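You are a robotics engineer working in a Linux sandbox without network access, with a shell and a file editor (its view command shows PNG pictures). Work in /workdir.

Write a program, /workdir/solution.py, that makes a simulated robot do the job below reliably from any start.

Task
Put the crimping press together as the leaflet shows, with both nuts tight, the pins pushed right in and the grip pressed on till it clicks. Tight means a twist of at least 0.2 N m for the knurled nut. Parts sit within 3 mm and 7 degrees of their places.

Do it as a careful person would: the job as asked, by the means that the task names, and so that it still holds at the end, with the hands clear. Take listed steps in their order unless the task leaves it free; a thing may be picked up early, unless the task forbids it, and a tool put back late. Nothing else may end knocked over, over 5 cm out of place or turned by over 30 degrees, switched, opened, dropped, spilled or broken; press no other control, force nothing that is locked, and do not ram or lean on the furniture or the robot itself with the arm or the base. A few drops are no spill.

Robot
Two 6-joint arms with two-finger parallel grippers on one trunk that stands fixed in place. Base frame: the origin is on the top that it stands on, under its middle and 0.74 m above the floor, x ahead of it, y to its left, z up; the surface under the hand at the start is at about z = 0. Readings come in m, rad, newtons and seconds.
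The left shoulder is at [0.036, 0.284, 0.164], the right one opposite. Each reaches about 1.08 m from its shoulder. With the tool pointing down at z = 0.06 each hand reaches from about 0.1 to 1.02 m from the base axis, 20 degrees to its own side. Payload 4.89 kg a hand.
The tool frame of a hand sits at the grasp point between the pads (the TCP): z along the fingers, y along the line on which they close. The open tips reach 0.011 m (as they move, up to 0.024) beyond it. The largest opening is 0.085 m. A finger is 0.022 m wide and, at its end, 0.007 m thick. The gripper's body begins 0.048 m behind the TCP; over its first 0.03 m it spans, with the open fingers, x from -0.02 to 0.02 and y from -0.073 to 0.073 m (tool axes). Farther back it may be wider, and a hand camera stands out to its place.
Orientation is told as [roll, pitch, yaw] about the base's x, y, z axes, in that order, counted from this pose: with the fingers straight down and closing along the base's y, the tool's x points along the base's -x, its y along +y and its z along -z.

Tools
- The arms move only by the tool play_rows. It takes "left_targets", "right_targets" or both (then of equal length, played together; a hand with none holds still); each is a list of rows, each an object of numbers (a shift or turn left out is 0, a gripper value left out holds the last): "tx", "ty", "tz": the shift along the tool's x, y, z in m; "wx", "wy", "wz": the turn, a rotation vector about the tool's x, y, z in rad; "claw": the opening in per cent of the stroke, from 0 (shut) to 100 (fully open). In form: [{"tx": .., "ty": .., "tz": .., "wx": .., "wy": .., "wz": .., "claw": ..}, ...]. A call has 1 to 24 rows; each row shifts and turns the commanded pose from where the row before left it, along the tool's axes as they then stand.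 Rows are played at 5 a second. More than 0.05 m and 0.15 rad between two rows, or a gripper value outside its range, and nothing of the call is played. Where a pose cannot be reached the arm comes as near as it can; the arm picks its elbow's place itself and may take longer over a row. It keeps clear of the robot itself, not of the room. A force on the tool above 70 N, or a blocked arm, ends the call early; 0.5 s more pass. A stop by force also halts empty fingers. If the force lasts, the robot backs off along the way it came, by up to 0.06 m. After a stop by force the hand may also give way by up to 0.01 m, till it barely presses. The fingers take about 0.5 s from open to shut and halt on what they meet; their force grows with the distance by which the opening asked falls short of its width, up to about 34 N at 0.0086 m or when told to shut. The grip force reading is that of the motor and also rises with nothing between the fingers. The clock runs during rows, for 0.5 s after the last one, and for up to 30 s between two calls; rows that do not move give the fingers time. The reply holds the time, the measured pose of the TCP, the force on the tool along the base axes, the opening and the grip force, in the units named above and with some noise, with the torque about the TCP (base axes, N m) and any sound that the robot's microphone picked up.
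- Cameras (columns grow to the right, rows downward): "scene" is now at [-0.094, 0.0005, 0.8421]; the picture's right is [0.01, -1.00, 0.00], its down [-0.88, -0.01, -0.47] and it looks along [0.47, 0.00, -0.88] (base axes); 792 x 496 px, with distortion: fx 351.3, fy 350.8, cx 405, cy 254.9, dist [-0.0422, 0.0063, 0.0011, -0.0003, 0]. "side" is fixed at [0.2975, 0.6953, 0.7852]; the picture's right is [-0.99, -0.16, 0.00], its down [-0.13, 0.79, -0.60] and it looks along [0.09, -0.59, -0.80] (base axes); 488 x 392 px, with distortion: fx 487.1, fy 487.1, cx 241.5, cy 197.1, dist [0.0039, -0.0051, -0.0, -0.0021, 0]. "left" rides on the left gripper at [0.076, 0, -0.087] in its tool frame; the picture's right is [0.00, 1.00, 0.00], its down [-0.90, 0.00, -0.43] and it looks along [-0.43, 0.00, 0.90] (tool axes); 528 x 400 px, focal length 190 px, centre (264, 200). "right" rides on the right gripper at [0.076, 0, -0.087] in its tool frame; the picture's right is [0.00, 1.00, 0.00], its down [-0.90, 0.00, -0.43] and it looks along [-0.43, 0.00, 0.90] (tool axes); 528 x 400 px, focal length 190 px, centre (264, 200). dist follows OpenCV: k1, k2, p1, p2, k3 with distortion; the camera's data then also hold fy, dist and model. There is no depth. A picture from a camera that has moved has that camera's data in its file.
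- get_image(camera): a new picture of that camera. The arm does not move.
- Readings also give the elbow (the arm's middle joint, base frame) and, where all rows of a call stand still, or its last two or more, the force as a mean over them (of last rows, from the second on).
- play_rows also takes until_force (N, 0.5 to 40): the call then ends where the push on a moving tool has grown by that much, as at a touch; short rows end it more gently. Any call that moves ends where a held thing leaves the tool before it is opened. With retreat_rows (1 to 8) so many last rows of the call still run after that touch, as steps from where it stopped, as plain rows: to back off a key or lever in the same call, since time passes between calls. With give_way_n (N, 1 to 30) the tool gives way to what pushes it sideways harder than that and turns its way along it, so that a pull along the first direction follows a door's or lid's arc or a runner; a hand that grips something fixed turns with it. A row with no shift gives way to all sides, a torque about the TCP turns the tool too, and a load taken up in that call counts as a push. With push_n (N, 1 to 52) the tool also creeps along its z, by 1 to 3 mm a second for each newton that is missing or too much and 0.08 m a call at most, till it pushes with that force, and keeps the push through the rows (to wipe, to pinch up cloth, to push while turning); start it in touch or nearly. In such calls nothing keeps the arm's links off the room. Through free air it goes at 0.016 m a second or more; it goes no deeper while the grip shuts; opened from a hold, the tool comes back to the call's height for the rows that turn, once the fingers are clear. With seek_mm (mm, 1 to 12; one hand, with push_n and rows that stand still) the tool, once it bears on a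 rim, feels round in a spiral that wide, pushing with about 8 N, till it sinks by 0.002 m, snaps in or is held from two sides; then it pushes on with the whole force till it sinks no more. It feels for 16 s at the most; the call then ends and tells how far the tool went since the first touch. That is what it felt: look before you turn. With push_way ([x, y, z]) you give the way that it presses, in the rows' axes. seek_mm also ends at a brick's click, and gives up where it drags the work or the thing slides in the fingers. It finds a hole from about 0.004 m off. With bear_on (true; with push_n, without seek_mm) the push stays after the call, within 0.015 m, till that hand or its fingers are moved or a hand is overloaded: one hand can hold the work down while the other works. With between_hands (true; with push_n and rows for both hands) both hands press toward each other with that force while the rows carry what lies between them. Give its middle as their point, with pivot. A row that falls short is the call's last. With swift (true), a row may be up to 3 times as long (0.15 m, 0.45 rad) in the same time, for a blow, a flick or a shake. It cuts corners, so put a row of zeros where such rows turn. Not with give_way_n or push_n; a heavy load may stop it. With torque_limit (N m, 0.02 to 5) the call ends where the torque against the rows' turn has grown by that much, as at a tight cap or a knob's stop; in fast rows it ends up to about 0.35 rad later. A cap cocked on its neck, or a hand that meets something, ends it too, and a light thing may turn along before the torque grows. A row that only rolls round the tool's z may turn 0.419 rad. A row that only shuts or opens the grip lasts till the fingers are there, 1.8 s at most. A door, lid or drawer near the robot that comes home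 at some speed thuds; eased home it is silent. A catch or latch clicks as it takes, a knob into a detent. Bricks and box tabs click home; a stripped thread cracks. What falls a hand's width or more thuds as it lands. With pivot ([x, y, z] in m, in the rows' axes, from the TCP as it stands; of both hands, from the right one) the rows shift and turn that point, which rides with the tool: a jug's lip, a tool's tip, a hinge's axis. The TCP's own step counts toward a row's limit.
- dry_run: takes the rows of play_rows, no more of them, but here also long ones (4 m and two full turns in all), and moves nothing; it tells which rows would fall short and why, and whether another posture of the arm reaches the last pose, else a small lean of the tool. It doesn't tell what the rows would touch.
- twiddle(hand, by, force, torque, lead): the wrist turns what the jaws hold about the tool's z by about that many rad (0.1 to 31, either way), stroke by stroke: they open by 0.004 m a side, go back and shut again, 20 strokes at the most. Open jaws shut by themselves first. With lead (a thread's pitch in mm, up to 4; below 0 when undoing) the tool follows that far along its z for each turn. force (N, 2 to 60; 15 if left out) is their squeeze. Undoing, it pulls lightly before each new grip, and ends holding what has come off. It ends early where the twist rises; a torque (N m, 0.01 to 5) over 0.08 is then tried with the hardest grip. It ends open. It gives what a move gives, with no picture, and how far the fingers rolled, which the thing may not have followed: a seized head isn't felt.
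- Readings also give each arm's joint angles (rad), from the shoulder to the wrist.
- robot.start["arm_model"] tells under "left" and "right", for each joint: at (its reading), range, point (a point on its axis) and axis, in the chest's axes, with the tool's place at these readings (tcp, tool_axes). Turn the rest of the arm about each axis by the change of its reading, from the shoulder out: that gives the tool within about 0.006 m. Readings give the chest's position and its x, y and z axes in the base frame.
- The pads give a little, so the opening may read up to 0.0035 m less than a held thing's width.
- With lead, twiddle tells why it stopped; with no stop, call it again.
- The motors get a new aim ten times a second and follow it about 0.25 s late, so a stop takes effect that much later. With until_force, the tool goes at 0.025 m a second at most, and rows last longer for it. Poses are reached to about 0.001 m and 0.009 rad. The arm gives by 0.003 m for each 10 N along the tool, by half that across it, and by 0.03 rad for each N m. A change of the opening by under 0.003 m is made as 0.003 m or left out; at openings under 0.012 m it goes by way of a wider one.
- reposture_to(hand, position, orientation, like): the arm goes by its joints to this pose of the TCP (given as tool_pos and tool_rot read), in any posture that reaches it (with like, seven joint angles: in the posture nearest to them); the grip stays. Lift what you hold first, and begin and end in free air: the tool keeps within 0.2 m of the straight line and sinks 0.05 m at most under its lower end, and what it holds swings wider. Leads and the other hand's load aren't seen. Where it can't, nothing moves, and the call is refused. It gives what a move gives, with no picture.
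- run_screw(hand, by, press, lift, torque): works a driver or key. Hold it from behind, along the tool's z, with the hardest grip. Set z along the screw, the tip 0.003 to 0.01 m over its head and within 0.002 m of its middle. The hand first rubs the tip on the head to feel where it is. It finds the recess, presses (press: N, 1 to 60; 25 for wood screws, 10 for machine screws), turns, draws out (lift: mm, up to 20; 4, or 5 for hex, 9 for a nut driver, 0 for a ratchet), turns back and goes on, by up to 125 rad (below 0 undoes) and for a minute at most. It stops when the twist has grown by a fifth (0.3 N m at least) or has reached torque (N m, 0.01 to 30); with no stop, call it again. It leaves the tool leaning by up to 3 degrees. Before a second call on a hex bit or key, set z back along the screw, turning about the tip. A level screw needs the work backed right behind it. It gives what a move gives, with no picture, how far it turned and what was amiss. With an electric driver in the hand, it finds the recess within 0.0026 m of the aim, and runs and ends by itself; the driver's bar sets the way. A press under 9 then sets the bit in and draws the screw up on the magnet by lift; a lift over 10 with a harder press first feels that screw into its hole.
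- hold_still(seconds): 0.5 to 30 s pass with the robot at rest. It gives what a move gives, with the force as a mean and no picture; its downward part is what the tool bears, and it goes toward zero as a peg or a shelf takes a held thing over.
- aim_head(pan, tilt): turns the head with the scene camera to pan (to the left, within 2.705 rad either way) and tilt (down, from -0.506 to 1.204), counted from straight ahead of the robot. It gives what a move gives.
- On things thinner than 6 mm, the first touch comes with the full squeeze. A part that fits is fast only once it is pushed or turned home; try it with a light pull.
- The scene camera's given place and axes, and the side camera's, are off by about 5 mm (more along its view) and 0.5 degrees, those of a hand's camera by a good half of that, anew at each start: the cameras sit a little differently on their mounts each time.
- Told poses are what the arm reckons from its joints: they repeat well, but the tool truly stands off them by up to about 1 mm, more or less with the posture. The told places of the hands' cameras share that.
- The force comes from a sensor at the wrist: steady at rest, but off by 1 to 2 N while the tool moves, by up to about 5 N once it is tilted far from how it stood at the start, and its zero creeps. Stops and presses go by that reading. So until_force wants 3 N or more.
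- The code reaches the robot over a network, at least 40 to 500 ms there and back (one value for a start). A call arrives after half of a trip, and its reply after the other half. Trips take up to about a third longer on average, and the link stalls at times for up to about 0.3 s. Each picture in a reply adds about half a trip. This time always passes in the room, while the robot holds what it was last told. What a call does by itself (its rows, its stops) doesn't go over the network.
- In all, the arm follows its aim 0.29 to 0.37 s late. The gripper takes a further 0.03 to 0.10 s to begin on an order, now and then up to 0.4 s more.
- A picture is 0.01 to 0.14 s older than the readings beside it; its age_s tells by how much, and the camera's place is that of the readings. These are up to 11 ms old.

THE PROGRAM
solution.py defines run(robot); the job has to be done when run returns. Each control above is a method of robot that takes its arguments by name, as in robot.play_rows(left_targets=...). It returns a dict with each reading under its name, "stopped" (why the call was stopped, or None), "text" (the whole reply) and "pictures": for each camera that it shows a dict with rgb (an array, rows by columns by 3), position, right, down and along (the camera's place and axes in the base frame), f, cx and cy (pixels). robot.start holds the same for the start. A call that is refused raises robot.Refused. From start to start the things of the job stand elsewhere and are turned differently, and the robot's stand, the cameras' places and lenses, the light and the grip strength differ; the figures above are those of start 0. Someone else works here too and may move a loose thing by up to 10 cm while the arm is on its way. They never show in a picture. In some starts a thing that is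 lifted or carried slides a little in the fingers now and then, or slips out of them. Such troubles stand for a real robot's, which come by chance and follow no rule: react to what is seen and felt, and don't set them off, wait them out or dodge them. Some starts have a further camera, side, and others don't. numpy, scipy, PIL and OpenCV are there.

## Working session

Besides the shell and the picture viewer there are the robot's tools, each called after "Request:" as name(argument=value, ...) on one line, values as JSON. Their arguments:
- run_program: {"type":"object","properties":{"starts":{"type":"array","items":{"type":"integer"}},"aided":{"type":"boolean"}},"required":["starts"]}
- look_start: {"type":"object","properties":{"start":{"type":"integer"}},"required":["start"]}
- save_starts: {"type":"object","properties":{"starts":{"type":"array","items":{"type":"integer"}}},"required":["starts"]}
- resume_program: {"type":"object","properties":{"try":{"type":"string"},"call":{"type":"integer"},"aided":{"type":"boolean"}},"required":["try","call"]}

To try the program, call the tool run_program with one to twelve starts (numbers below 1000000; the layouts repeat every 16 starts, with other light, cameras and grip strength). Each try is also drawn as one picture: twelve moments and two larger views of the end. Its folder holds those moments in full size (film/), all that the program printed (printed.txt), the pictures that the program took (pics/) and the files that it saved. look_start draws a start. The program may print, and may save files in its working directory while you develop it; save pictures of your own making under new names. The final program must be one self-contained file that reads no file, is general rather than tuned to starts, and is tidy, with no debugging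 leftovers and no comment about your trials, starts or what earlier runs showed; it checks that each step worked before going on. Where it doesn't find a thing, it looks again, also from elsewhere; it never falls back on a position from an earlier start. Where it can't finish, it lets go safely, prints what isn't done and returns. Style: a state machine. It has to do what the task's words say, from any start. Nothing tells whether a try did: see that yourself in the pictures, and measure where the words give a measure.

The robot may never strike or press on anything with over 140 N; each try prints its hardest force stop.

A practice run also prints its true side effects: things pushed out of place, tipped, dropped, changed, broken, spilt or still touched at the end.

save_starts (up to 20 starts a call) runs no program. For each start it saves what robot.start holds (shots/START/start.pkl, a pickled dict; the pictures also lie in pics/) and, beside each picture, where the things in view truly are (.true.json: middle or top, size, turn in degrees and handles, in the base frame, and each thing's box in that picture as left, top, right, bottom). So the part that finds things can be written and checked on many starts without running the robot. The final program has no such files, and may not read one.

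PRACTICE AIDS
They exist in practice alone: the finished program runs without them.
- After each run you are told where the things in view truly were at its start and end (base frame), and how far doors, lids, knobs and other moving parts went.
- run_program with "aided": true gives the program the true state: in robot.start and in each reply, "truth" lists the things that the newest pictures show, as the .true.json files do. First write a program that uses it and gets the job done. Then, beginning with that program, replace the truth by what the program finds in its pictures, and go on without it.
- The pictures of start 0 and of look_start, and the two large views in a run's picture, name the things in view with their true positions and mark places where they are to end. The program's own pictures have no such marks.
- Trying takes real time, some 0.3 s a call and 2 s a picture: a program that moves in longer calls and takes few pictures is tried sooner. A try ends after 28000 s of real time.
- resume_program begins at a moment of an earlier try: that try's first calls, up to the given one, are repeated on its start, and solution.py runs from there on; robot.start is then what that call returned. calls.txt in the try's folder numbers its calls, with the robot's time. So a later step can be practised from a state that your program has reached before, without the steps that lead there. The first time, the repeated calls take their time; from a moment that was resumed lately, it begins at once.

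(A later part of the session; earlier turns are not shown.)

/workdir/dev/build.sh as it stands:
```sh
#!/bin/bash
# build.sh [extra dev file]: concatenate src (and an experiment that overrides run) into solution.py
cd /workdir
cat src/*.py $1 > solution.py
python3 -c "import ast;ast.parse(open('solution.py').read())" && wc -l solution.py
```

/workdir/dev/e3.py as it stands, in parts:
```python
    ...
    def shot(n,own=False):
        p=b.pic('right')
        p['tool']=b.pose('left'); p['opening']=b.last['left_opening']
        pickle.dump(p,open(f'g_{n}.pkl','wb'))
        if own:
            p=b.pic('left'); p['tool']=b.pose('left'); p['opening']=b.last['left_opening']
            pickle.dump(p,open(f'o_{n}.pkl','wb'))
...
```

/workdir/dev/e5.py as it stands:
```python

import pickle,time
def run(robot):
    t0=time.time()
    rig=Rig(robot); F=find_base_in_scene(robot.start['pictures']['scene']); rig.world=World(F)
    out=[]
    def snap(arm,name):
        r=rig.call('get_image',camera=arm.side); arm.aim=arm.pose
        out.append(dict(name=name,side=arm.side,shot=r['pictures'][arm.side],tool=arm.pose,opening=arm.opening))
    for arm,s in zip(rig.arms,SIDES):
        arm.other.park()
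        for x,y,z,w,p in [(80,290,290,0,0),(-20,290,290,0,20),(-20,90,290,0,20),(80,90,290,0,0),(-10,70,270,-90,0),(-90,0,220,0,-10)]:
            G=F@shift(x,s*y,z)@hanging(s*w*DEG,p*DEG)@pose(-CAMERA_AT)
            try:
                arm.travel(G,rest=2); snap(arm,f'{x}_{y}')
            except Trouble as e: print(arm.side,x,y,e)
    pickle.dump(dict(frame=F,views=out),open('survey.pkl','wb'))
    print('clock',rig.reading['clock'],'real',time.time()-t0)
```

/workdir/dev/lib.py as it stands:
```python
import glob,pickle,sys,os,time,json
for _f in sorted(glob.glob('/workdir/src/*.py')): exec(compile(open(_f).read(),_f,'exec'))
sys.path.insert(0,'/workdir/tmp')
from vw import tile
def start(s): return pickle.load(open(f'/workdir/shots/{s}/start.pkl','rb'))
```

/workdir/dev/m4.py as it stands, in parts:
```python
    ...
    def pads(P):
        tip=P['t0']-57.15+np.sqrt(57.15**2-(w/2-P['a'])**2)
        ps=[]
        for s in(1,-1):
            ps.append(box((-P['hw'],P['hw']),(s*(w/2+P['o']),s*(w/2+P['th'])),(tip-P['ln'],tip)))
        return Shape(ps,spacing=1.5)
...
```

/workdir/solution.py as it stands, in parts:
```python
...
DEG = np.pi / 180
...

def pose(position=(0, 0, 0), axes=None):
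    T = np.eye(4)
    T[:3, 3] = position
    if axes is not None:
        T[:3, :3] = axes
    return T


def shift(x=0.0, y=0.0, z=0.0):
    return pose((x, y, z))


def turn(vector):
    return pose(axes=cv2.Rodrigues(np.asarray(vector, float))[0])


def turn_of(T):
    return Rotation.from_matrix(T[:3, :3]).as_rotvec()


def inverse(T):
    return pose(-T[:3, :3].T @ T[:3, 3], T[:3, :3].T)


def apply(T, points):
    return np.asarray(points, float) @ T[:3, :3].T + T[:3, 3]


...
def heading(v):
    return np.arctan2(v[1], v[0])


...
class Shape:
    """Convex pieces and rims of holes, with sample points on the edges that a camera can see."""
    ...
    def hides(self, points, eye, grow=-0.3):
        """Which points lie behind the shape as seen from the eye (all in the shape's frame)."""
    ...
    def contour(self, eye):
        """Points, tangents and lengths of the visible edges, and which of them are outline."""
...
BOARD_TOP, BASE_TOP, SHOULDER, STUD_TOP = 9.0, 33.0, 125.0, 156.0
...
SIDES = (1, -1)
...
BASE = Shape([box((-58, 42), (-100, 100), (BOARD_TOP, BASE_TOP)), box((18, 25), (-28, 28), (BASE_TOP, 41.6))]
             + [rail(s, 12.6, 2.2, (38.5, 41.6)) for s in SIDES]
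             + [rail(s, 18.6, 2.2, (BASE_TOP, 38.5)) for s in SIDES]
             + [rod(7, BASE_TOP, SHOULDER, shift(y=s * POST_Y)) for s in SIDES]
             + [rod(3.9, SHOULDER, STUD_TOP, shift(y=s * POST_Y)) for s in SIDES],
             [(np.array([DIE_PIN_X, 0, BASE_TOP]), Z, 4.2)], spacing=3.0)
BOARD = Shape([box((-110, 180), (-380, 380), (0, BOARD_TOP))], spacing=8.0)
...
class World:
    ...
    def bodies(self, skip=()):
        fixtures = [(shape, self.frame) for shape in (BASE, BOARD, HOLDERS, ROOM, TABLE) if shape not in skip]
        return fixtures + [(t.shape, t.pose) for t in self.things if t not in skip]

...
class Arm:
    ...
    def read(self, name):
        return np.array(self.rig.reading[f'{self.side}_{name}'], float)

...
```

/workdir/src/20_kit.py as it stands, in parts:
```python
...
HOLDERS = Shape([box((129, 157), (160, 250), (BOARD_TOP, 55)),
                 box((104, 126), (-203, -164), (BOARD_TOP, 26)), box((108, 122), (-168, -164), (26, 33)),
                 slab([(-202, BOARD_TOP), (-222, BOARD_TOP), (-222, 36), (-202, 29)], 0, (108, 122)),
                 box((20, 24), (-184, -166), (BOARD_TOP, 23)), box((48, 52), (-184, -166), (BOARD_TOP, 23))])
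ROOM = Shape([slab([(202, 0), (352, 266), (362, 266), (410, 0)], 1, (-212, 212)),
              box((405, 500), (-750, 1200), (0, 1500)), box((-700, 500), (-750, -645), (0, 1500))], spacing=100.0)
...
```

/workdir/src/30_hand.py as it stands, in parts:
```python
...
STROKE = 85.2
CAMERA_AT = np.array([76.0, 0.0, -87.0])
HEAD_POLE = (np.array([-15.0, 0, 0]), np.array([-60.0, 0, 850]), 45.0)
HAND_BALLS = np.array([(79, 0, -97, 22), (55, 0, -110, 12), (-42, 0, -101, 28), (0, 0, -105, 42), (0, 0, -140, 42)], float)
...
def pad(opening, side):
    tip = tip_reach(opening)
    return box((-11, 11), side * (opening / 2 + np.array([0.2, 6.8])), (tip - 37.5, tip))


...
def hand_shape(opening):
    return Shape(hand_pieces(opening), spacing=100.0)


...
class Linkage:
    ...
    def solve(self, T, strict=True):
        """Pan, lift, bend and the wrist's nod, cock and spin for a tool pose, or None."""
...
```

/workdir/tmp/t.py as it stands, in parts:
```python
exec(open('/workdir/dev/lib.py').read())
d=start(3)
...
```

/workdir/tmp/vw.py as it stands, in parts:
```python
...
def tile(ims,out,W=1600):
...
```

View /workdir/tmp/a.png

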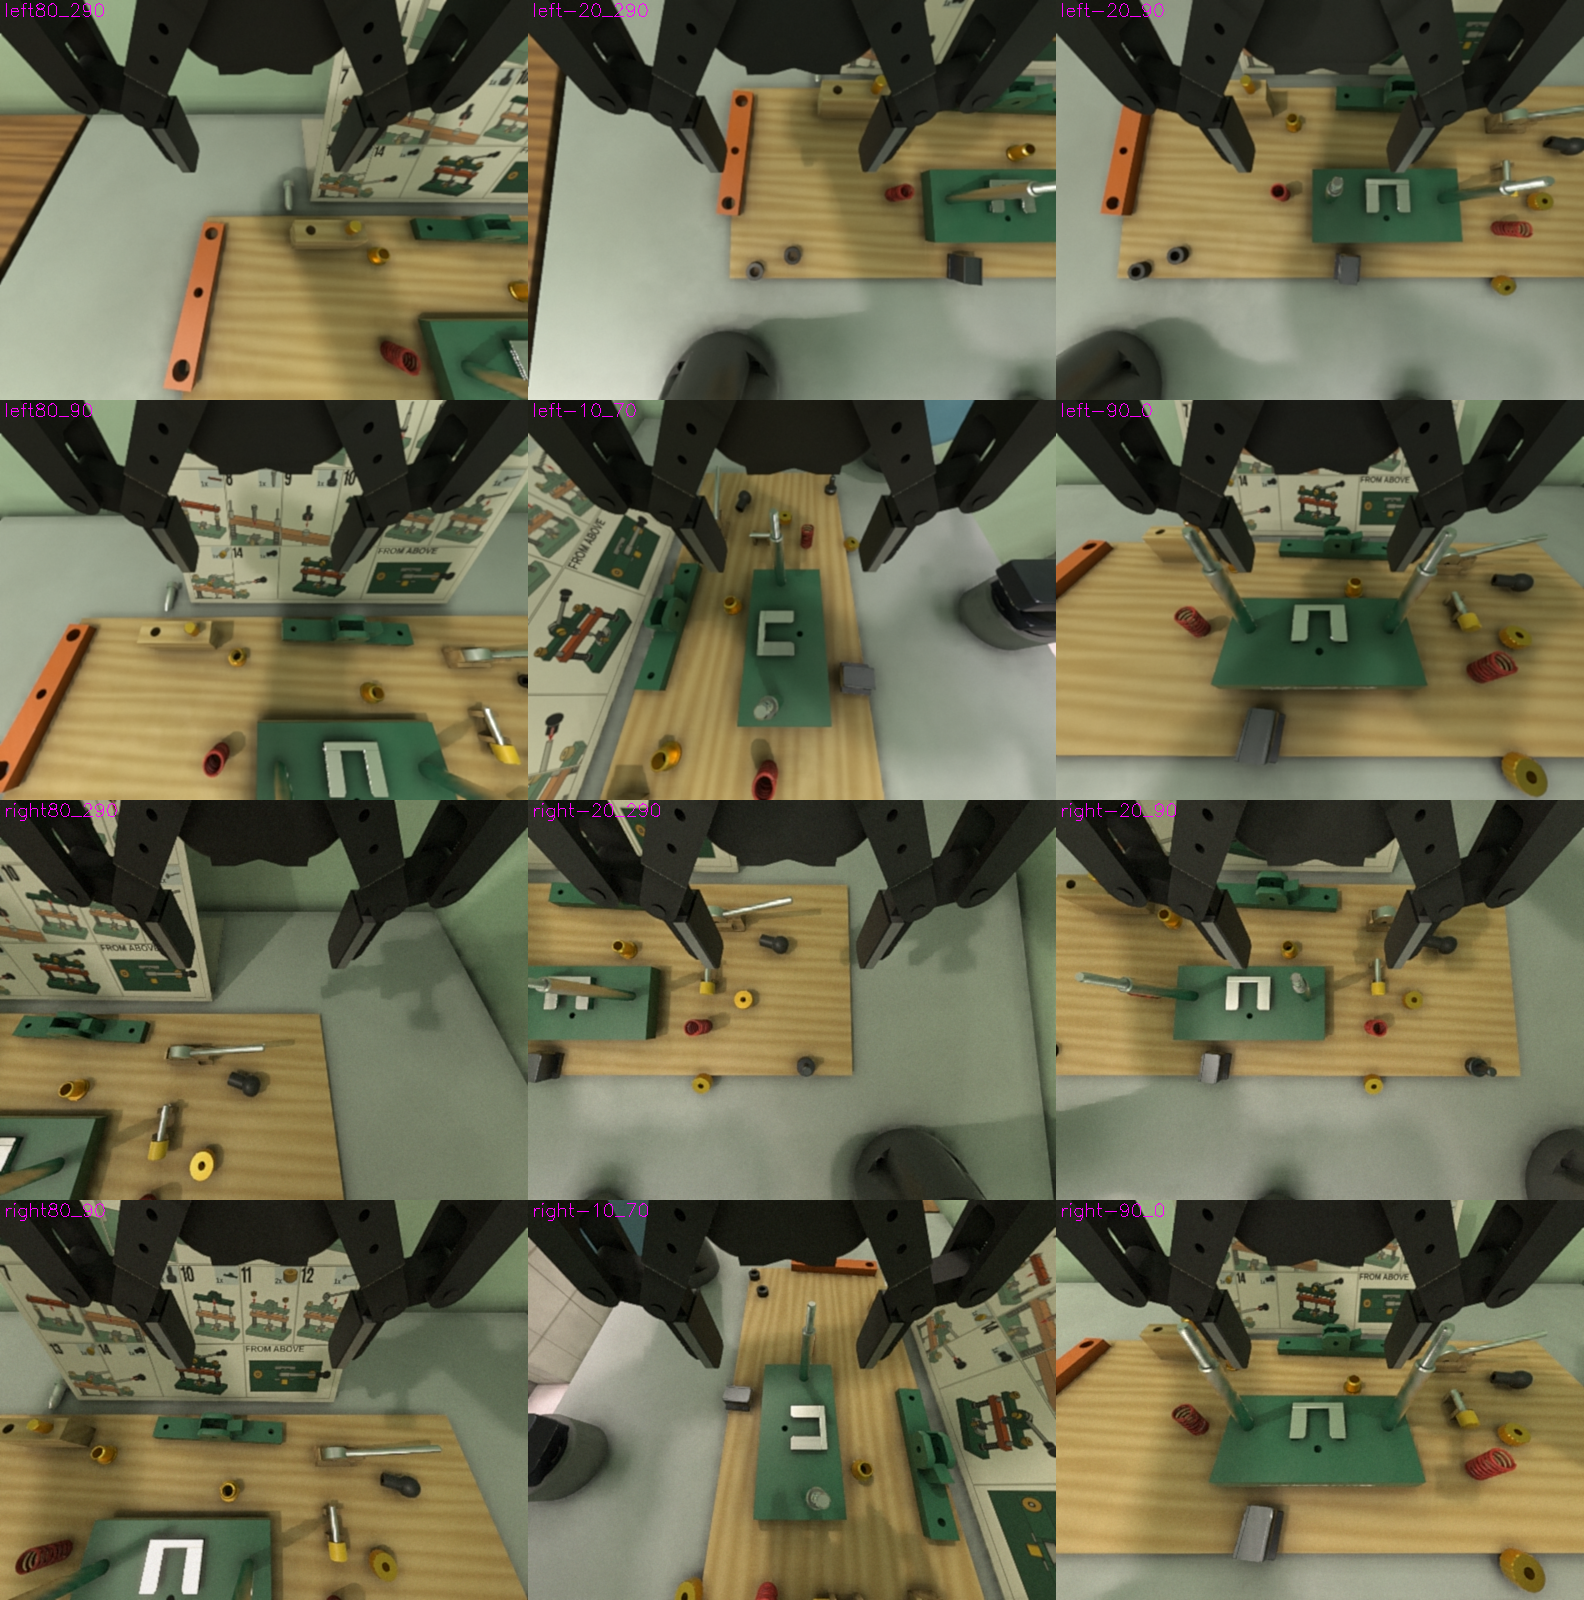

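```bash
cd /workdir
cat > src/50_picture.py <<'E'


# ---------------------------------------------------------------- pictures

def ramp(value, low, high):
    return np.clip((value - low) / (high - low), 0, 1)


def greenness(log_rgb):
    r, g, b = np.moveaxis(log_rgb, -1, 0)
    return ramp(g - r, 0.25, 0.45) * ramp(g - b, 0, 0.08)


def find_base(shot, yaws):
    """The press frame, to about a centimetre, from the green top of the base in a picture; or None."""
    xs, ys = np.arange(0, 800, 3.0), np.arange(-600, 600, 3.0)
    grid = np.stack(np.meshgrid(xs, ys, [BASE_TOP], indexing='ij'), -1).reshape(-1, 3)
    local = (grid - 1000 * shot['position']) @ np.stack([shot['right'], shot['down'], shot['along']], 1)
    local[:, 2] = np.maximum(local[:, 2], 1)
    lens = np.array([[shot['f'], 0, shot['cx']], [0, shot.get('fy', shot['f']), shot['cy']], [0, 0, 1]])
    pixels = cv2.projectPoints(local, np.zeros(3), np.zeros(3), lens, shot.get('dist'))[0]
    top = cv2.remap(shot['rgb'], pixels.reshape(len(xs), len(ys), 2).astype(np.float32), None, cv2.INTER_LINEAR)
    green = greenness(np.log(top + 6.0)).astype(np.float32)
    around = np.stack(np.mgrid[-141:142:3, -141:142:3, :1], -1)[:, :, 0]
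    most, frame = 700, None
    for yaw in yaws:
        x, y, _ = np.moveaxis(apply(turn(-yaw * Z), around), 2, 0)
        outside = np.maximum(abs(x + 10) - 52, abs(y) - 100)
        score = cv2.filter2D(green, -1, np.select([outside < 0, outside < 14], [1.0, -0.7]), borderType=cv2.BORDER_CONSTANT)
        i, j = np.unravel_index(score.argmax(), score.shape)
        if score[i, j] > most:
            most, frame = score[i, j], shift(xs[i], ys[j]) @ turn(yaw * Z)
    return frame


def sample(image, pixels, way=cv2.INTER_LINEAR):
    """The image's values at an array of pixels (at least one)."""
    flat = np.float32(pixels).reshape(-1, pixels.shape[-2], 2)
    return cv2.remap(image, flat, None, way).reshape(pixels.shape[:-1] + image.shape[2:])


class Estimate:
    """A pose that fits may change, with what is known of it beforehand.

    Changes are counted as shift and turn along the axes, about the origin, of the frame `about`.
    """

    def __init__(self, T, spread=None, about=None):
        self.pose, self.spread = T, spread
        self.about = T if about is None else about
        self.moved = np.zeros(6)

    def change(self, step):
        new = self.about @ pose(step[:3]) @ turn(step[3:])
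        self.pose, self.about = new @ inverse(self.about) @ self.pose, pose(new[:3, 3], self.about[:3, :3])
        self.moved += step


class Picture:
    """A picture from a hand's camera.  Robot bodies are those of the moment that it was taken at."""

    def __init__(self, shot, mount, opening):
        self.rgb, self.mount, self.opening = shot['rgb'], mount, opening
        self.f, self.middle = shot['f'], np.array([shot['cx'], shot['cy']]) - 0.5
        self.size = np.array(self.rgb.shape[1::-1])
        axes = Rotation.from_matrix(np.stack([shot['right'], shot['down'], shot['along']], 1)).as_matrix()
        self.tool = pose(1000 * shot['position'], axes) @ inverse(CAMERA)
        self.bodies = [(hand_shape(round(opening)), self.tool)]
        smooth = cv2.GaussianBlur(np.sqrt(self.rgb / np.float32(255)), (0, 0), 0.7)
        self.slopes = [cv2.Sobel(smooth, -1, *order) / 8 for order in ((1, 0), (0, 1))]

    @property
    def pose(self):
        return self.tool @ self.mount.pose

    def project(self, local):
        """Pixels of points given in the camera's frame."""
        return self.middle + self.f * local[..., :2] / np.maximum(local[..., 2:], 1)

    def pixels(self, points):
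        return self.project(apply(inverse(self.pose), points))

    def shows(self, points, bodies):
        """Which points lie in the picture and behind none of the bodies."""
        eye = self.pose[:3, 3]
        shown = (abs(self.pixels(points) - self.size / 2) < self.size / 2 - 3).all(1)
        rays = points - eye
        ranges = np.linalg.norm(rays, axis=1)
        for shape, T in self.bodies + list(bodies):
            offset = apply(T, shape.middle) - eye
            along = np.clip(rays @ offset / ranges, 0, ranges)
            near = shown & (offset @ offset - 2 * along * (rays @ offset) / ranges + along ** 2 < (shape.radius + 1) ** 2)
            if near.any():
                back = inverse(T)
                nearer = points[near] - rays[near] * (2.5 / ranges[near, None])
                shown[near] = ~shape.hides(apply(back, nearer), apply(back, eye), 0.5)
        return shown

    def steepness(self, pixels, normals):
        """How strongly the picture changes across the normals."""
        across = sum(sample(slope, pixels, cv2.INTER_CUBIC) * normals[..., k, None] for k, slope in enumerate(self.slopes))
        return np.linalg.norm(across, axis=-1)


class Sighting:
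    """The edges that a shape should show in a picture; its pose is carrier @ estimate.pose."""

    def __init__(self, picture, shape, estimate, bodies=(), carrier=np.eye(4), weight=1.0):
        self.picture, self.shape, self.estimate = picture, shape, estimate
        self.bodies, self.carrier, self.weight = bodies, carrier, weight

    def edges(self):
        """Edge points in the camera's frame, their pixels, normals in the picture, and lengths in pixels."""
        picture, T = self.picture, self.carrier @ self.estimate.pose
        seen = inverse(picture.pose) @ T
        points, tangents, lengths, outline = self.shape.contour(inverse(seen)[:3, 3])
        if self.bodies is not None and len(points):
            shown = picture.shows(apply(T, points), self.bodies)
            points, tangents, lengths = points[shown], tangents[shown], lengths[shown]
        local = apply(seen, points)
        pixels = picture.project(local)
        along = picture.project(apply(seen, points + 0.01 * tangents)) - pixels
        stretch = np.linalg.norm(along, axis=1) + 1e-9
        normals = along[:, ::-1] * (-1, 1) / stretch[:, None]
        return local, pixels, normals, np.minimum(lengths * stretch / 0.01, 4)

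    def matches(self, reach):
        """Offsets to the picture's nearest edges, their weights, and how they answer to the estimate and the mount."""
        local, pixels, normals, lengths = self.edges()
        if len(local) < 3:
            return None
        picture = self.picture
        steps = np.linspace(-reach, reach, 17 if reach < 5 else 33)
        steep = picture.steepness(pixels[:, None] + steps[:, None] * normals[:, None], normals[:, None])
        before, here, after = steep[:, :-2], steep[:, 1:-1], steep[:, 2:]
        merit = np.where((here >= before) & (here > after), np.sqrt(here) * np.exp(-(steps[1:-1] / reach) ** 2), 0)
        best = np.arange(len(local)), merit.argmax(1)
        bend = np.minimum(before[best] - 2 * here[best] + after[best], -1e-9)
        offsets = steps[1:-1][best[1]] + np.clip(0.5 * (before[best] - after[best]) / bend, -0.5, 0.5) * (steps[1] - steps[0])
        weights = self.weight * lengths * (merit[best] > 0) * ramp(here[best], 0.008, 0.04) / 4
        pull = np.c_[normals, -(normals * local[:, :2]).sum(1) / local[:, 2]] * (picture.f / local[:, 2:])
        answers = []
        for frame in (inverse(picture.pose) @ self.carrier @ self.estimate.about,
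                      inverse(picture.mount.pose) @ picture.mount.about):
            answers.append(np.c_[pull @ frame[:3, :3], np.cross(local - frame[:3, 3], pull) @ frame[:3, :3]])
        return offsets, weights, answers[0], -answers[1]


def adjust(sightings, estimates, reaches=(4, 3, 2, 2)):
    """Change the estimates so that the edges of the sightings meet those in the pictures."""
    stiffness = np.concatenate([np.array(e.spread, float) ** -2 for e in estimates])
    for reach in reaches:
        rows = [np.zeros((0, 2 + len(stiffness)))]
        for sighting in sightings:
            found = sighting.matches(reach)
            if found:
                offsets, weights, by_pose, by_mount = found
                rows.append(np.column_stack([offsets, weights] + [
                    by_pose * (e is sighting.estimate) + by_mount * (e is sighting.picture.mount) for e in estimates]))
        offsets, weights, J = np.split(np.vstack(rows), (1, 2), axis=1)
        moved, step = np.concatenate([e.moved for e in estimates]), np.zeros(len(stiffness))
        for tolerance in np.array([1, 0.6, 0.4, 0.3, 0.25]) * reach:
            w = weights / (1 + ((offsets - J @ step[:, None]) / tolerance) ** 2) / 0.5 ** 2
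            step = np.linalg.solve(J.T @ (J * w) + np.diag(stiffness), (J * w).T @ offsets[:, 0] - stiffness * moved)
        for estimate, part in zip(estimates, step.reshape(-1, 6)):
            estimate.change(part)


def calibrate(frame, pictures):
    """Fit the press frame and the cameras' mounts to the base, the board and each hand's own finger pads."""
    base = Estimate(frame, (20, 20, 0.4, 1e-3, 1e-3, 0.1))
    mounts = list({id(p.mount): p.mount for p in pictures}.values())
    sightings = [Sighting(p, BASE, base) for p in pictures]
    adjust(sightings, [base] + mounts, (9, 7, 5, 4))
    sightings += [Sighting(p, BOARD, base, [(BASE, base.pose)], weight=0.3) for p in pictures]
    for mount in mounts:
        p = next(p for p in pictures if p.mount is mount)
        sightings.append(Sighting(p, Shape([pad(p.opening, s) for s in SIDES]), Estimate(p.tool), None, weight=3.0))
    adjust(sightings, [base] + mounts, (4, 3, 2, 2))
    return base.pose
E
python3 - <<'E'
p='/workdir/src/30_hand.py'; s=open(p).read()
s=s.replace("CAMERA_AT = np.array([76.0, 0.0, -87.0])\n","CAMERA = shift(76, 0, -87) @ turn(-0.4445 * Y) @ turn(np.pi / 2 * Z)\n")
open(p,'w').write(s)
E
cat >> dev/lib.py <<'E'
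def survey(s):
    d=pickle.load(open(glob.glob(f'/workdir/runs/00[56]_start{s}/survey.pkl')[0],'rb'))
    mounts={k:Estimate(CAMERA,(3,3,3,.006,.006,.006)) for k in('left','right')}
    pics=[Picture(v['shot'],mounts[v['side']],v['opening']) for v in d['views']]
    for p,v in zip(pics,d['views']): p.name=v['side']+v['name']; p.shot=v['shot']; p.read=v['tool']
    return d['frame'],pics,mounts
def truth(s):
    seen={}
    for f in glob.glob(f'/workdir/shots/{s}/pics/*.true.json'):
        for t in json.load(open(f))['things']: seen[(t['name'],tuple(t['centre']))]=t
    return [(n,np.array(c)*1000,t) for (n,c),t in sorted(seen.items())]
def show(p,centre,k=4,w=200,h=200,items=(),label='',img=None):
    c=p.pixels(np.array([centre],float))[0]
    M=np.array([[-k,0,k*c[0]+w/2],[0,-k,k*c[1]+h/2]])
    im=cv2.warpAffine(np.ascontiguousarray(p.rgb[:,:,::-1] if img is None else img),M,(w,h),flags=cv2.INTER_CUBIC); im=(255*(im/255.)**0.8).astype(np.uint8)
    for shape,T in items:
        u=Sighting(p,shape,Estimate(T),None).edges()[1]
        for a in u@M[:,:2].T+M[:,2]:
            if abs(a).max()<5000: cv2.circle(im,tuple(np.round(a*4).astype(int)),3,(255,0,255),-1,cv2.LINE_AA,2)
    cv2.putText(im,label,(3,12),0,0.42,(0,0,255),1)
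    return im
np.set_printoptions(precision=2,suppress=True,linewidth=200)
E
cat > tmp/t2.py <<'E'
exec(open('dev/lib.py').read())
F,pics,m=survey(0)
print(np.mean([np.r_[(inverse(p.read)@p.tool)[:3,3],1000*turn_of(inverse(p.read)@p.tool)] for p in pics],0))
for s in range(16):
    out=[]
    for sel in (range(12),[0,1,2,3,6,7,8,9]):
        t=time.time()
        F,pics,m=survey(s); pics=[pics[i] for i in sel]
        F=find_base(pics[2].shot,heading(F[:3,0])+DEG*np.array([-3,0,3]))
        G=calibrate(F,pics)
        out.append(np.r_[G[:3,3]-np.round((G[:3,3]-(20,-15,0))/50)*50-(20,-15,0),heading(G[:3,0])/DEG,(m['left'].pose-CAMERA)[:3,3],(m['right'].pose-CAMERA)[:3,3]])
    print(s,out[0],'diff',out[1]-out[0],round(time.time()-t,1))
E
python3 tmp/t2.py
```

```text
[ 0.28 -0.48  0.04 -0.6   0.39  0.02]
0 [ 0.09 -0.77 -0.28 -0.06 -1.34  0.45 -0.26 -0.54 -1.    1.71] diff [ 0.1  -0.16 -0.38  0.05 -0.07  0.12  0.29  0.06  0.03  0.09] 1.6
1 [ 0.42  0.08 -0.47  0.03  0.02  0.15  4.02  1.33  0.63 -0.91] diff [-1.51 -1.25  0.26 -0.01  2.02 -3.4  -1.29 -0.47 -0.22 -0.01] 1.3
2 [-0.49 -0.   -0.03  0.   -0.73 -1.81  2.3   1.77  0.65 -5.  ] diff [-0.68 -0.24 -0.47  0.01 -0.24  0.1   0.05 -0.53 -0.2   0.2 ] 1.3
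3 [ 0.53  1.05 -0.94  0.05 -1.25  1.05  2.85 -0.1  -1.1   3.  ] diff [-0.67 -0.27 -0.55 -0.01  0.44  0.06  0.25 -0.09 -0.11  0.58] 1.2
4 [-0.5   0.8  -0.61  0.04  4.03 -0.55 -0.19 -0.79 -2.57 -0.83] diff [ 0.38 -0.44 -0.33  0.01  0.24  0.2   0.46  0.07  0.14  0.04] 1.3
5 [ 0.81 -0.01 -0.47 -0.04 -0.81 -0.32  1.98  0.2  -1.03 -4.59] diff [ 0.26 -0.2  -0.18  0.03  0.04  0.07  0.16  0.17  0.03  0.11] 1.3
6 [ 0.93  0.35 -0.34 -0.07  2.42  0.47  0.81 -1.9   0.24  6.11] diff [-1.3   0.37 -0.4  -0.06  0.07 -0.15 -0.09  7.48  2.7  -5.79] 1.4
7 [-0.59 -0.66 -0.67  0.03  0.53  2.72 -1.81 -2.92 -2.76  0.48] diff [ 2.31 -1.92 -2.75  0.01 -2.62 -1.29  1.97 -3.78  2.03 -3.17] 1.4
8 [ 0.33 -0.69 -0.07 -0.02  3.14  0.06 -1.31  2.59 -0.18  1.21] diff [-0.6   0.43 -0.84  0.01 -0.12 -0.18  0.04 -0.33 -0.37  1.15] 1.2
9 [ 0.76  0.81 -0.98  0.04  2.98  0.5  -2.63  0.24  1.04 -0.46] diff [ 0.42 -0.42  0.47 -0.    0.19  0.28  0.29  0.5  -0.14 -0.8 ] 1.3
10 [ 0.61 -0.03 -0.64 -0.02  1.13 -1.49  1.05  2.85  0.36 -2.52] diff [ 0.38 -0.21 -0.23  0.03  0.12  0.04  0.16  0.17  0.04  0.22] 1.2
11 [-0.39  0.86  0.29 -0.02  2.62 -2.34 -8.94 -0.04 -1.54 -1.78] diff [-0.29 -0.52 -0.63  0.01  0.31 -0.13  0.7  -0.02  0.26 -0.13] 1.3
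12 [ 0.57  0.06 -0.57 -0.02 -5.46  0.61  8.22 -0.22 -0.18 -0.04] diff [-4.1   2.51  1.34  0.07  7.17 -2.3  -6.49  3.65  3.15 -0.24] 1.4
13 [-0.69  1.06 -0.16  0.05 -1.05  0.61  4.2   0.52  0.54 -0.39] diff [-0.28 -0.21 -0.2  -0.03 -0.01  0.18  0.14 -0.07  0.13 -0.21] 1.3
14 [-0.34 -0.17 -0.21  0.03  1.76  0.94  0.79 -0.69 -1.09  0.62] diff [ 0.06 -0.37 -0.59  0.05 -0.11  0.07  0.29 -1.05 -0.85  0.77] 1.6
15 [ 1.14  0.59 -0.69  0.01  1.67  1.46 -2.53  1.6   3.83 -5.92] diff [-0.66 -3.21 -0.72  0.07  0.82 -4.71  0.26 -1.92 -2.21  0.83] 1.4
```

```bash
cd /workdir && python3 - <<'E'
p='/workdir/src/50_picture.py'; s=open(p).read()
s=s.replace('''    def __init__(self, shot, mount, opening):
        self.rgb, self.mount, self.opening = shot['rgb'], mount, opening
''','''    def __init__(self, shot, tool, mount, opening):
        self.rgb, self.tool, self.mount, self.opening = shot['rgb'], tool, mount, opening
''')
s=s.replace('''        axes = Rotation.from_matrix(np.stack([shot['right'], shot['down'], shot['along']], 1)).as_matrix()
        self.tool = pose(1000 * shot['position'], axes) @ inverse(CAMERA)
''','')
s=s.replace('''    def matches(self, reach):''','''    def support(self, shifts):
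        """For each shift of the shape, the length of its edges that the picture shows; and their whole length."""
        local, _, normals, lengths = self.edges()
        if len(local) < 3:
            return np.zeros(len(shifts)), 0.0
        pixels = self.picture.project(local + (shifts @ self.picture.pose[:3, :3])[:, None])
        return np.tanh(self.picture.steepness(pixels, normals) / 0.05) @ lengths, lengths.sum()

    def matches(self, reach):''')
s=s[:s.index('def calibrate')]+'''def lattice(step, *spans):
    """Shifts along x, y and z, each up to its span either way."""
    return np.stack(np.meshgrid(*[step * np.arange(-(s // step), s // step + 1) for s in spans]), -1).reshape(-1, 3)


def best_shift(sightings, shifts):
    return shifts[sum(s.support(shifts)[0] for s in sightings).argmax()]


def calibrate(frame, pictures):
    """Fit the press frame and the cameras' mounts to the base, the board and each hand's own finger pads."""
    mounts, pads = list({id(p.mount): p.mount for p in pictures}.values()), []
    for mount in mounts:
        own = [Sighting(p, Shape([pad(p.opening, s) for s in SIDES]), Estimate(p.tool), None)
               for p in pictures if p.mount is mount]
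        offset = best_shift(own, lattice(1.2, 10, 10, 10))
        mount.change(np.r_[-offset @ own[0].picture.pose[:3, :3], 0, 0, 0] if False else np.r_[-offset, 0, 0, 0])
        pads += own
    return
'''
open(p,'w').write(s)
E
python3 - <<'E'
p='/workdir/src/50_picture.py'; s=open(p).read()
s=s.replace('''        pixels = self.picture.project(local + (shifts @ self.picture.pose[:3, :3])[:, None])
''','''        pixels = self.picture.project(local + (shifts @ (inverse(self.picture.pose) @ self.carrier)[:3, :3].T)[:, None])
''')
s=s[:s.index('def calibrate')]+'''def calibrate(frame, pictures):
    """Fit the press frame and the cameras' mounts to the base, the board and each hand's own finger pads."""
    mounts, pads = list({id(p.mount): p.mount for p in pictures}.values()), []
    for mount in mounts:
        own = [p for p in pictures if p.mount is mount]
        fingers = Shape([pad(own[0].opening, s) for s in SIDES])
        pads += [Sighting(p, fingers, Estimate(np.eye(4)), None, p.tool) for p in own]
        mount.change(np.r_[-best_shift(pads[-len(own):], lattice(1.2, 11, 11, 11)) @ mount.about[:3, :3], 0, 0, 0])
    guesses = [[Sighting(p, BASE, Estimate(frame @ turn(yaw * Z))) for p in pictures] for yaw in np.arange(-3, 4, 1.5) * DEG]
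    shifts = lattice(2.0, 26, 26, 0)
    scores = np.array([sum(s.support(shifts)[0] for s in guess) for guess in guesses])
    k, j = np.unravel_index(scores.argmax(), scores.shape)
    base = Estimate(pose(shifts[j]) @ guesses[k][0].estimate.pose, (10, 10, 0.3, 1e-3, 1e-3, 0.1))
    sightings = ([Sighting(p, BASE, base) for p in pictures] + pads
                 + [Sighting(p, BOARD, base, [(BASE, base.pose)], weight=0.3) for p in pictures])
    adjust(sightings, [base] + mounts, (5, 4, 3, 2, 2))
    return base.pose
'''
open(p,'w').write(s)
p='/workdir/dev/lib.py'; s=open(p).read()
s=s.replace("Picture(v['shot'],mounts","Picture(v['shot'],v['tool'],mounts")
open(p,'w').write(s)
p='/workdir/tmp/t2.py'; s=open(p).read()
s=s.replace("        F=find_base(pics[2].shot,heading(F[:3,0])+DEG*np.array([-3,0,3]))\n","")
open(p,'w').write(s)
E
python3 tmp/t2.py
```

```text
[0. 0. 0. 0. 0. 0.]
0 [ 0.13  0.06 -0.33 -0.02 -1.54  0.29 -0.12 -0.74 -1.3   1.41] diff [ 0.87 -0.29 -0.22  0.02  0.32  0.19  0.39  0.22  0.12  0.25] 8.4
1 [ 0.04 -0.13 -0.35 -0.01 -0.2   0.28  3.71  1.29  0.85 -1.25] diff [ 0.29 -0.05 -0.15  0.03  0.12  0.04  0.15  0.02 -0.04  0.15] 7.9
2 [-0.01 -0.07  0.22  0.01 -0.94 -1.72  2.31  1.74  0.76 -5.59] diff [ 0.27 -0.13 -0.29  0.03  0.1   0.05  0.19  0.09  0.07  0.17] 13.5
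3 [ 0.2   0.33 -0.31  0.11 -1.11  0.69  2.51 -0.17 -1.33  1.87] diff [ 0.8  -0.47 -0.32 -0.04  0.34  0.27  0.54  0.25  0.22  0.25] 7.6
4 [ 0.08  0.06 -0.66  0.02  4.06 -0.48 -0.14 -0.77 -2.62 -0.87] diff [ 0.92 -0.4  -0.31  0.06  0.21  0.02  0.31  0.25  0.13  0.31] 8.7
5 [ 0.26 -0.08 -0.38  0.   -0.89 -0.36  2.12  0.3  -0.94 -4.79] diff [ 0.95 -0.12 -0.28  0.03  0.27 -0.09  0.26  0.31 -0.01  0.44] 6.5
6 [ 0.11 -0.18 -0.16 -0.03  2.55  0.33  0.73 -2.02  0.2   5.69] diff [ 1.03 -0.01 -0.42 -0.04  0.24  0.01  0.46  0.33  0.08  0.35] 6.7
7 [ 0.18  0.09 -0.47 -0.02  0.54  3.03 -1.82 -2.16 -2.37  3.08] diff [ 0.8  -0.41 -0.32  0.    0.19  0.12  0.33  0.22  0.08  0.27] 5.6
8 [ 0.37  0.05  0.07  0.02  3.1   0.05 -1.21  2.44 -0.17  0.92] diff [ 0.18 -0.1  -0.39 -0.02  0.12  0.06  0.16  0.11  0.01  0.17] 7.2
9 [ 0.24  0.08 -0.55  0.05  3.08  0.55 -2.7   0.76  0.71 -1.28] diff [ 0.97 -0.3  -0.22  0.04  0.35  0.12  0.48  0.3   0.13  0.32] 6.6
10 [ 0.03  0.07 -0.55  0.01  1.15 -1.57  1.04  3.06  0.23 -2.78] diff [ 0.49 -0.09 -0.14  0.04  0.11 -0.03  0.13  0.13  0.03  0.19] 6.1
11 [-0.4  -0.07 -0.13  0.05  3.93 -3.29 -7.07 -0.15 -1.47 -1.99] diff [ 0.22 -0.26 -0.34 -0.05  0.1   0.15  0.28  0.08  0.16  0.07] 5.4
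12 [-0.15  0.12 -0.21  0.04 -5.53  0.5   8.24  0.24 -0.25 -0.86] diff [ 0.83 -0.18 -0.34 -0.02  0.26  0.05  0.33  0.26  0.09  0.35] 17.0
13 [-0.33  0.16 -0.17  0.03 -1.19  0.37  4.14  0.59  0.33 -0.43] diff [ 0.77 -0.09 -0.37  0.01  0.22 -0.03  0.32  0.24  0.14  0.27] 13.4
14 [-0.7   0.43 -0.    0.06  1.64  0.93  0.84 -0.88 -1.5   0.21] diff [ 0.9  -0.32 -0.42  0.01  0.21 -0.01  0.44  0.3   0.18  0.34] 13.9
15 [ 0.02  0.05 -0.27  0.05  1.67  1.13 -2.7   2.25  3.12 -6.88] diff [ 0.66 -0.29 -0.23 -0.01  0.23  0.05  0.29  0.17  0.2   0.23] 8.8
```

```bash
cd /workdir && python3 - <<'E'
p='/workdir/src/50_picture.py'; s=open(p).read()
s=s.replace('''    def support(self, shifts):
        """For each shift of the shape, the length of its edges that the picture shows; and their whole length."""
        local, _, normals, lengths = self.edges()
''','''    def support(self, shifts, every=1):
        """For each shift of the shape, the length of its edges that the picture shows; and their whole length."""
        local, _, normals, lengths = (values[::every] for values in self.edges())
''')
s=s.replace("s.support(shifts)[0] for s in guess)","s.support(shifts, 5)[0] for s in guess)").replace("np.arange(-3, 4, 1.5) * DEG]","(-2 * DEG, 0, 2 * DEG)]").replace("lattice(2.0, 26, 26, 0)","lattice(2.5, 26, 26, 0)")
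s=s.replace("sum(s.support(shifts)[0] for s in sightings)","sum(s.support(shifts, 3)[0] for s in sightings)").replace("lattice(1.2, 11, 11, 11)","lattice(1.5, 9, 9, 12)")
s=s.replace("sample(slope, pixels, cv2.INTER_CUBIC)","sample(slope, pixels)").replace("def sample(image, pixels, way=cv2.INTER_LINEAR):","def sample(image, pixels):").replace("None, way)","None, cv2.INTER_LINEAR)")
open(p,'w').write(s)
E
cat >> dev/lib.py <<'E'
def calibrated(s):
    F,pics,m=survey(s); f=f'/workdir/tmp/cal{s}.pkl'
    if not os.path.exists(f): G=calibrate(F,pics); pickle.dump((G,{k:v.pose for k,v in m.items()}),open(f,'wb'))
    G,mm=pickle.load(open(f,'rb'))
    for k in m: m[k].pose=mm[k]
    return G,pics
def bestviews(pics,c,n,bodies=()):
    ok=[p for p in pics if p.shows(np.array([c],float),bodies)[0]]
    return sorted(ok,key=lambda p:np.linalg.norm(p.pose[:3,3]-c))[:n]
E
cat > tmp/t3.py <<'E'
exec(open('dev/lib.py').read())
ims=[]
for s in range(16):
    t=time.time(); G,pics=calibrated(s); print(s,G[:3,3],round(time.time()-t,1))
    for n,c,t in truth(s):
        if n==sys.argv[1]:
            for p in bestviews(pics,c,4,[(BASE,G),(HOLDERS,G),(ROOM,G)]): ims.append(show(p,c,4,200,190,label=f'{s} {p.name}'))
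tile(ims,'tmp/a.png',1600)
E
python3 tmp/t3.py 'crimping punch'
```

```text
0 [320.09  35.    -0.32] 3.6
1 [320.05 -65.14  -0.42] 3.2
2 [319.98 -65.02   0.29] 3.3
3 [320.18 -64.7   -0.41] 2.9
4 [270.12 -64.95  -0.66] 3.0
5 [320.23  34.91  -0.33] 3.2
6 [320.11 -65.18  -0.1 ] 2.5
7 [320.16 -64.95  -0.44] 3.1
8 [320.33 -64.92   0.09] 2.9
9 [320.26 -14.87  -0.5 ] 3.2
10 [ 320.04 -114.95   -0.55] 2.7
11 [319.63 -65.06  -0.22] 3.1
12 [319.86 -64.87  -0.23] 3.0
13 [319.65 -64.79  -0.14] 3.0
14 [319.33  35.41  -0.1 ] 2.7
15 [320.04  35.01  -0.24] 2.6
```

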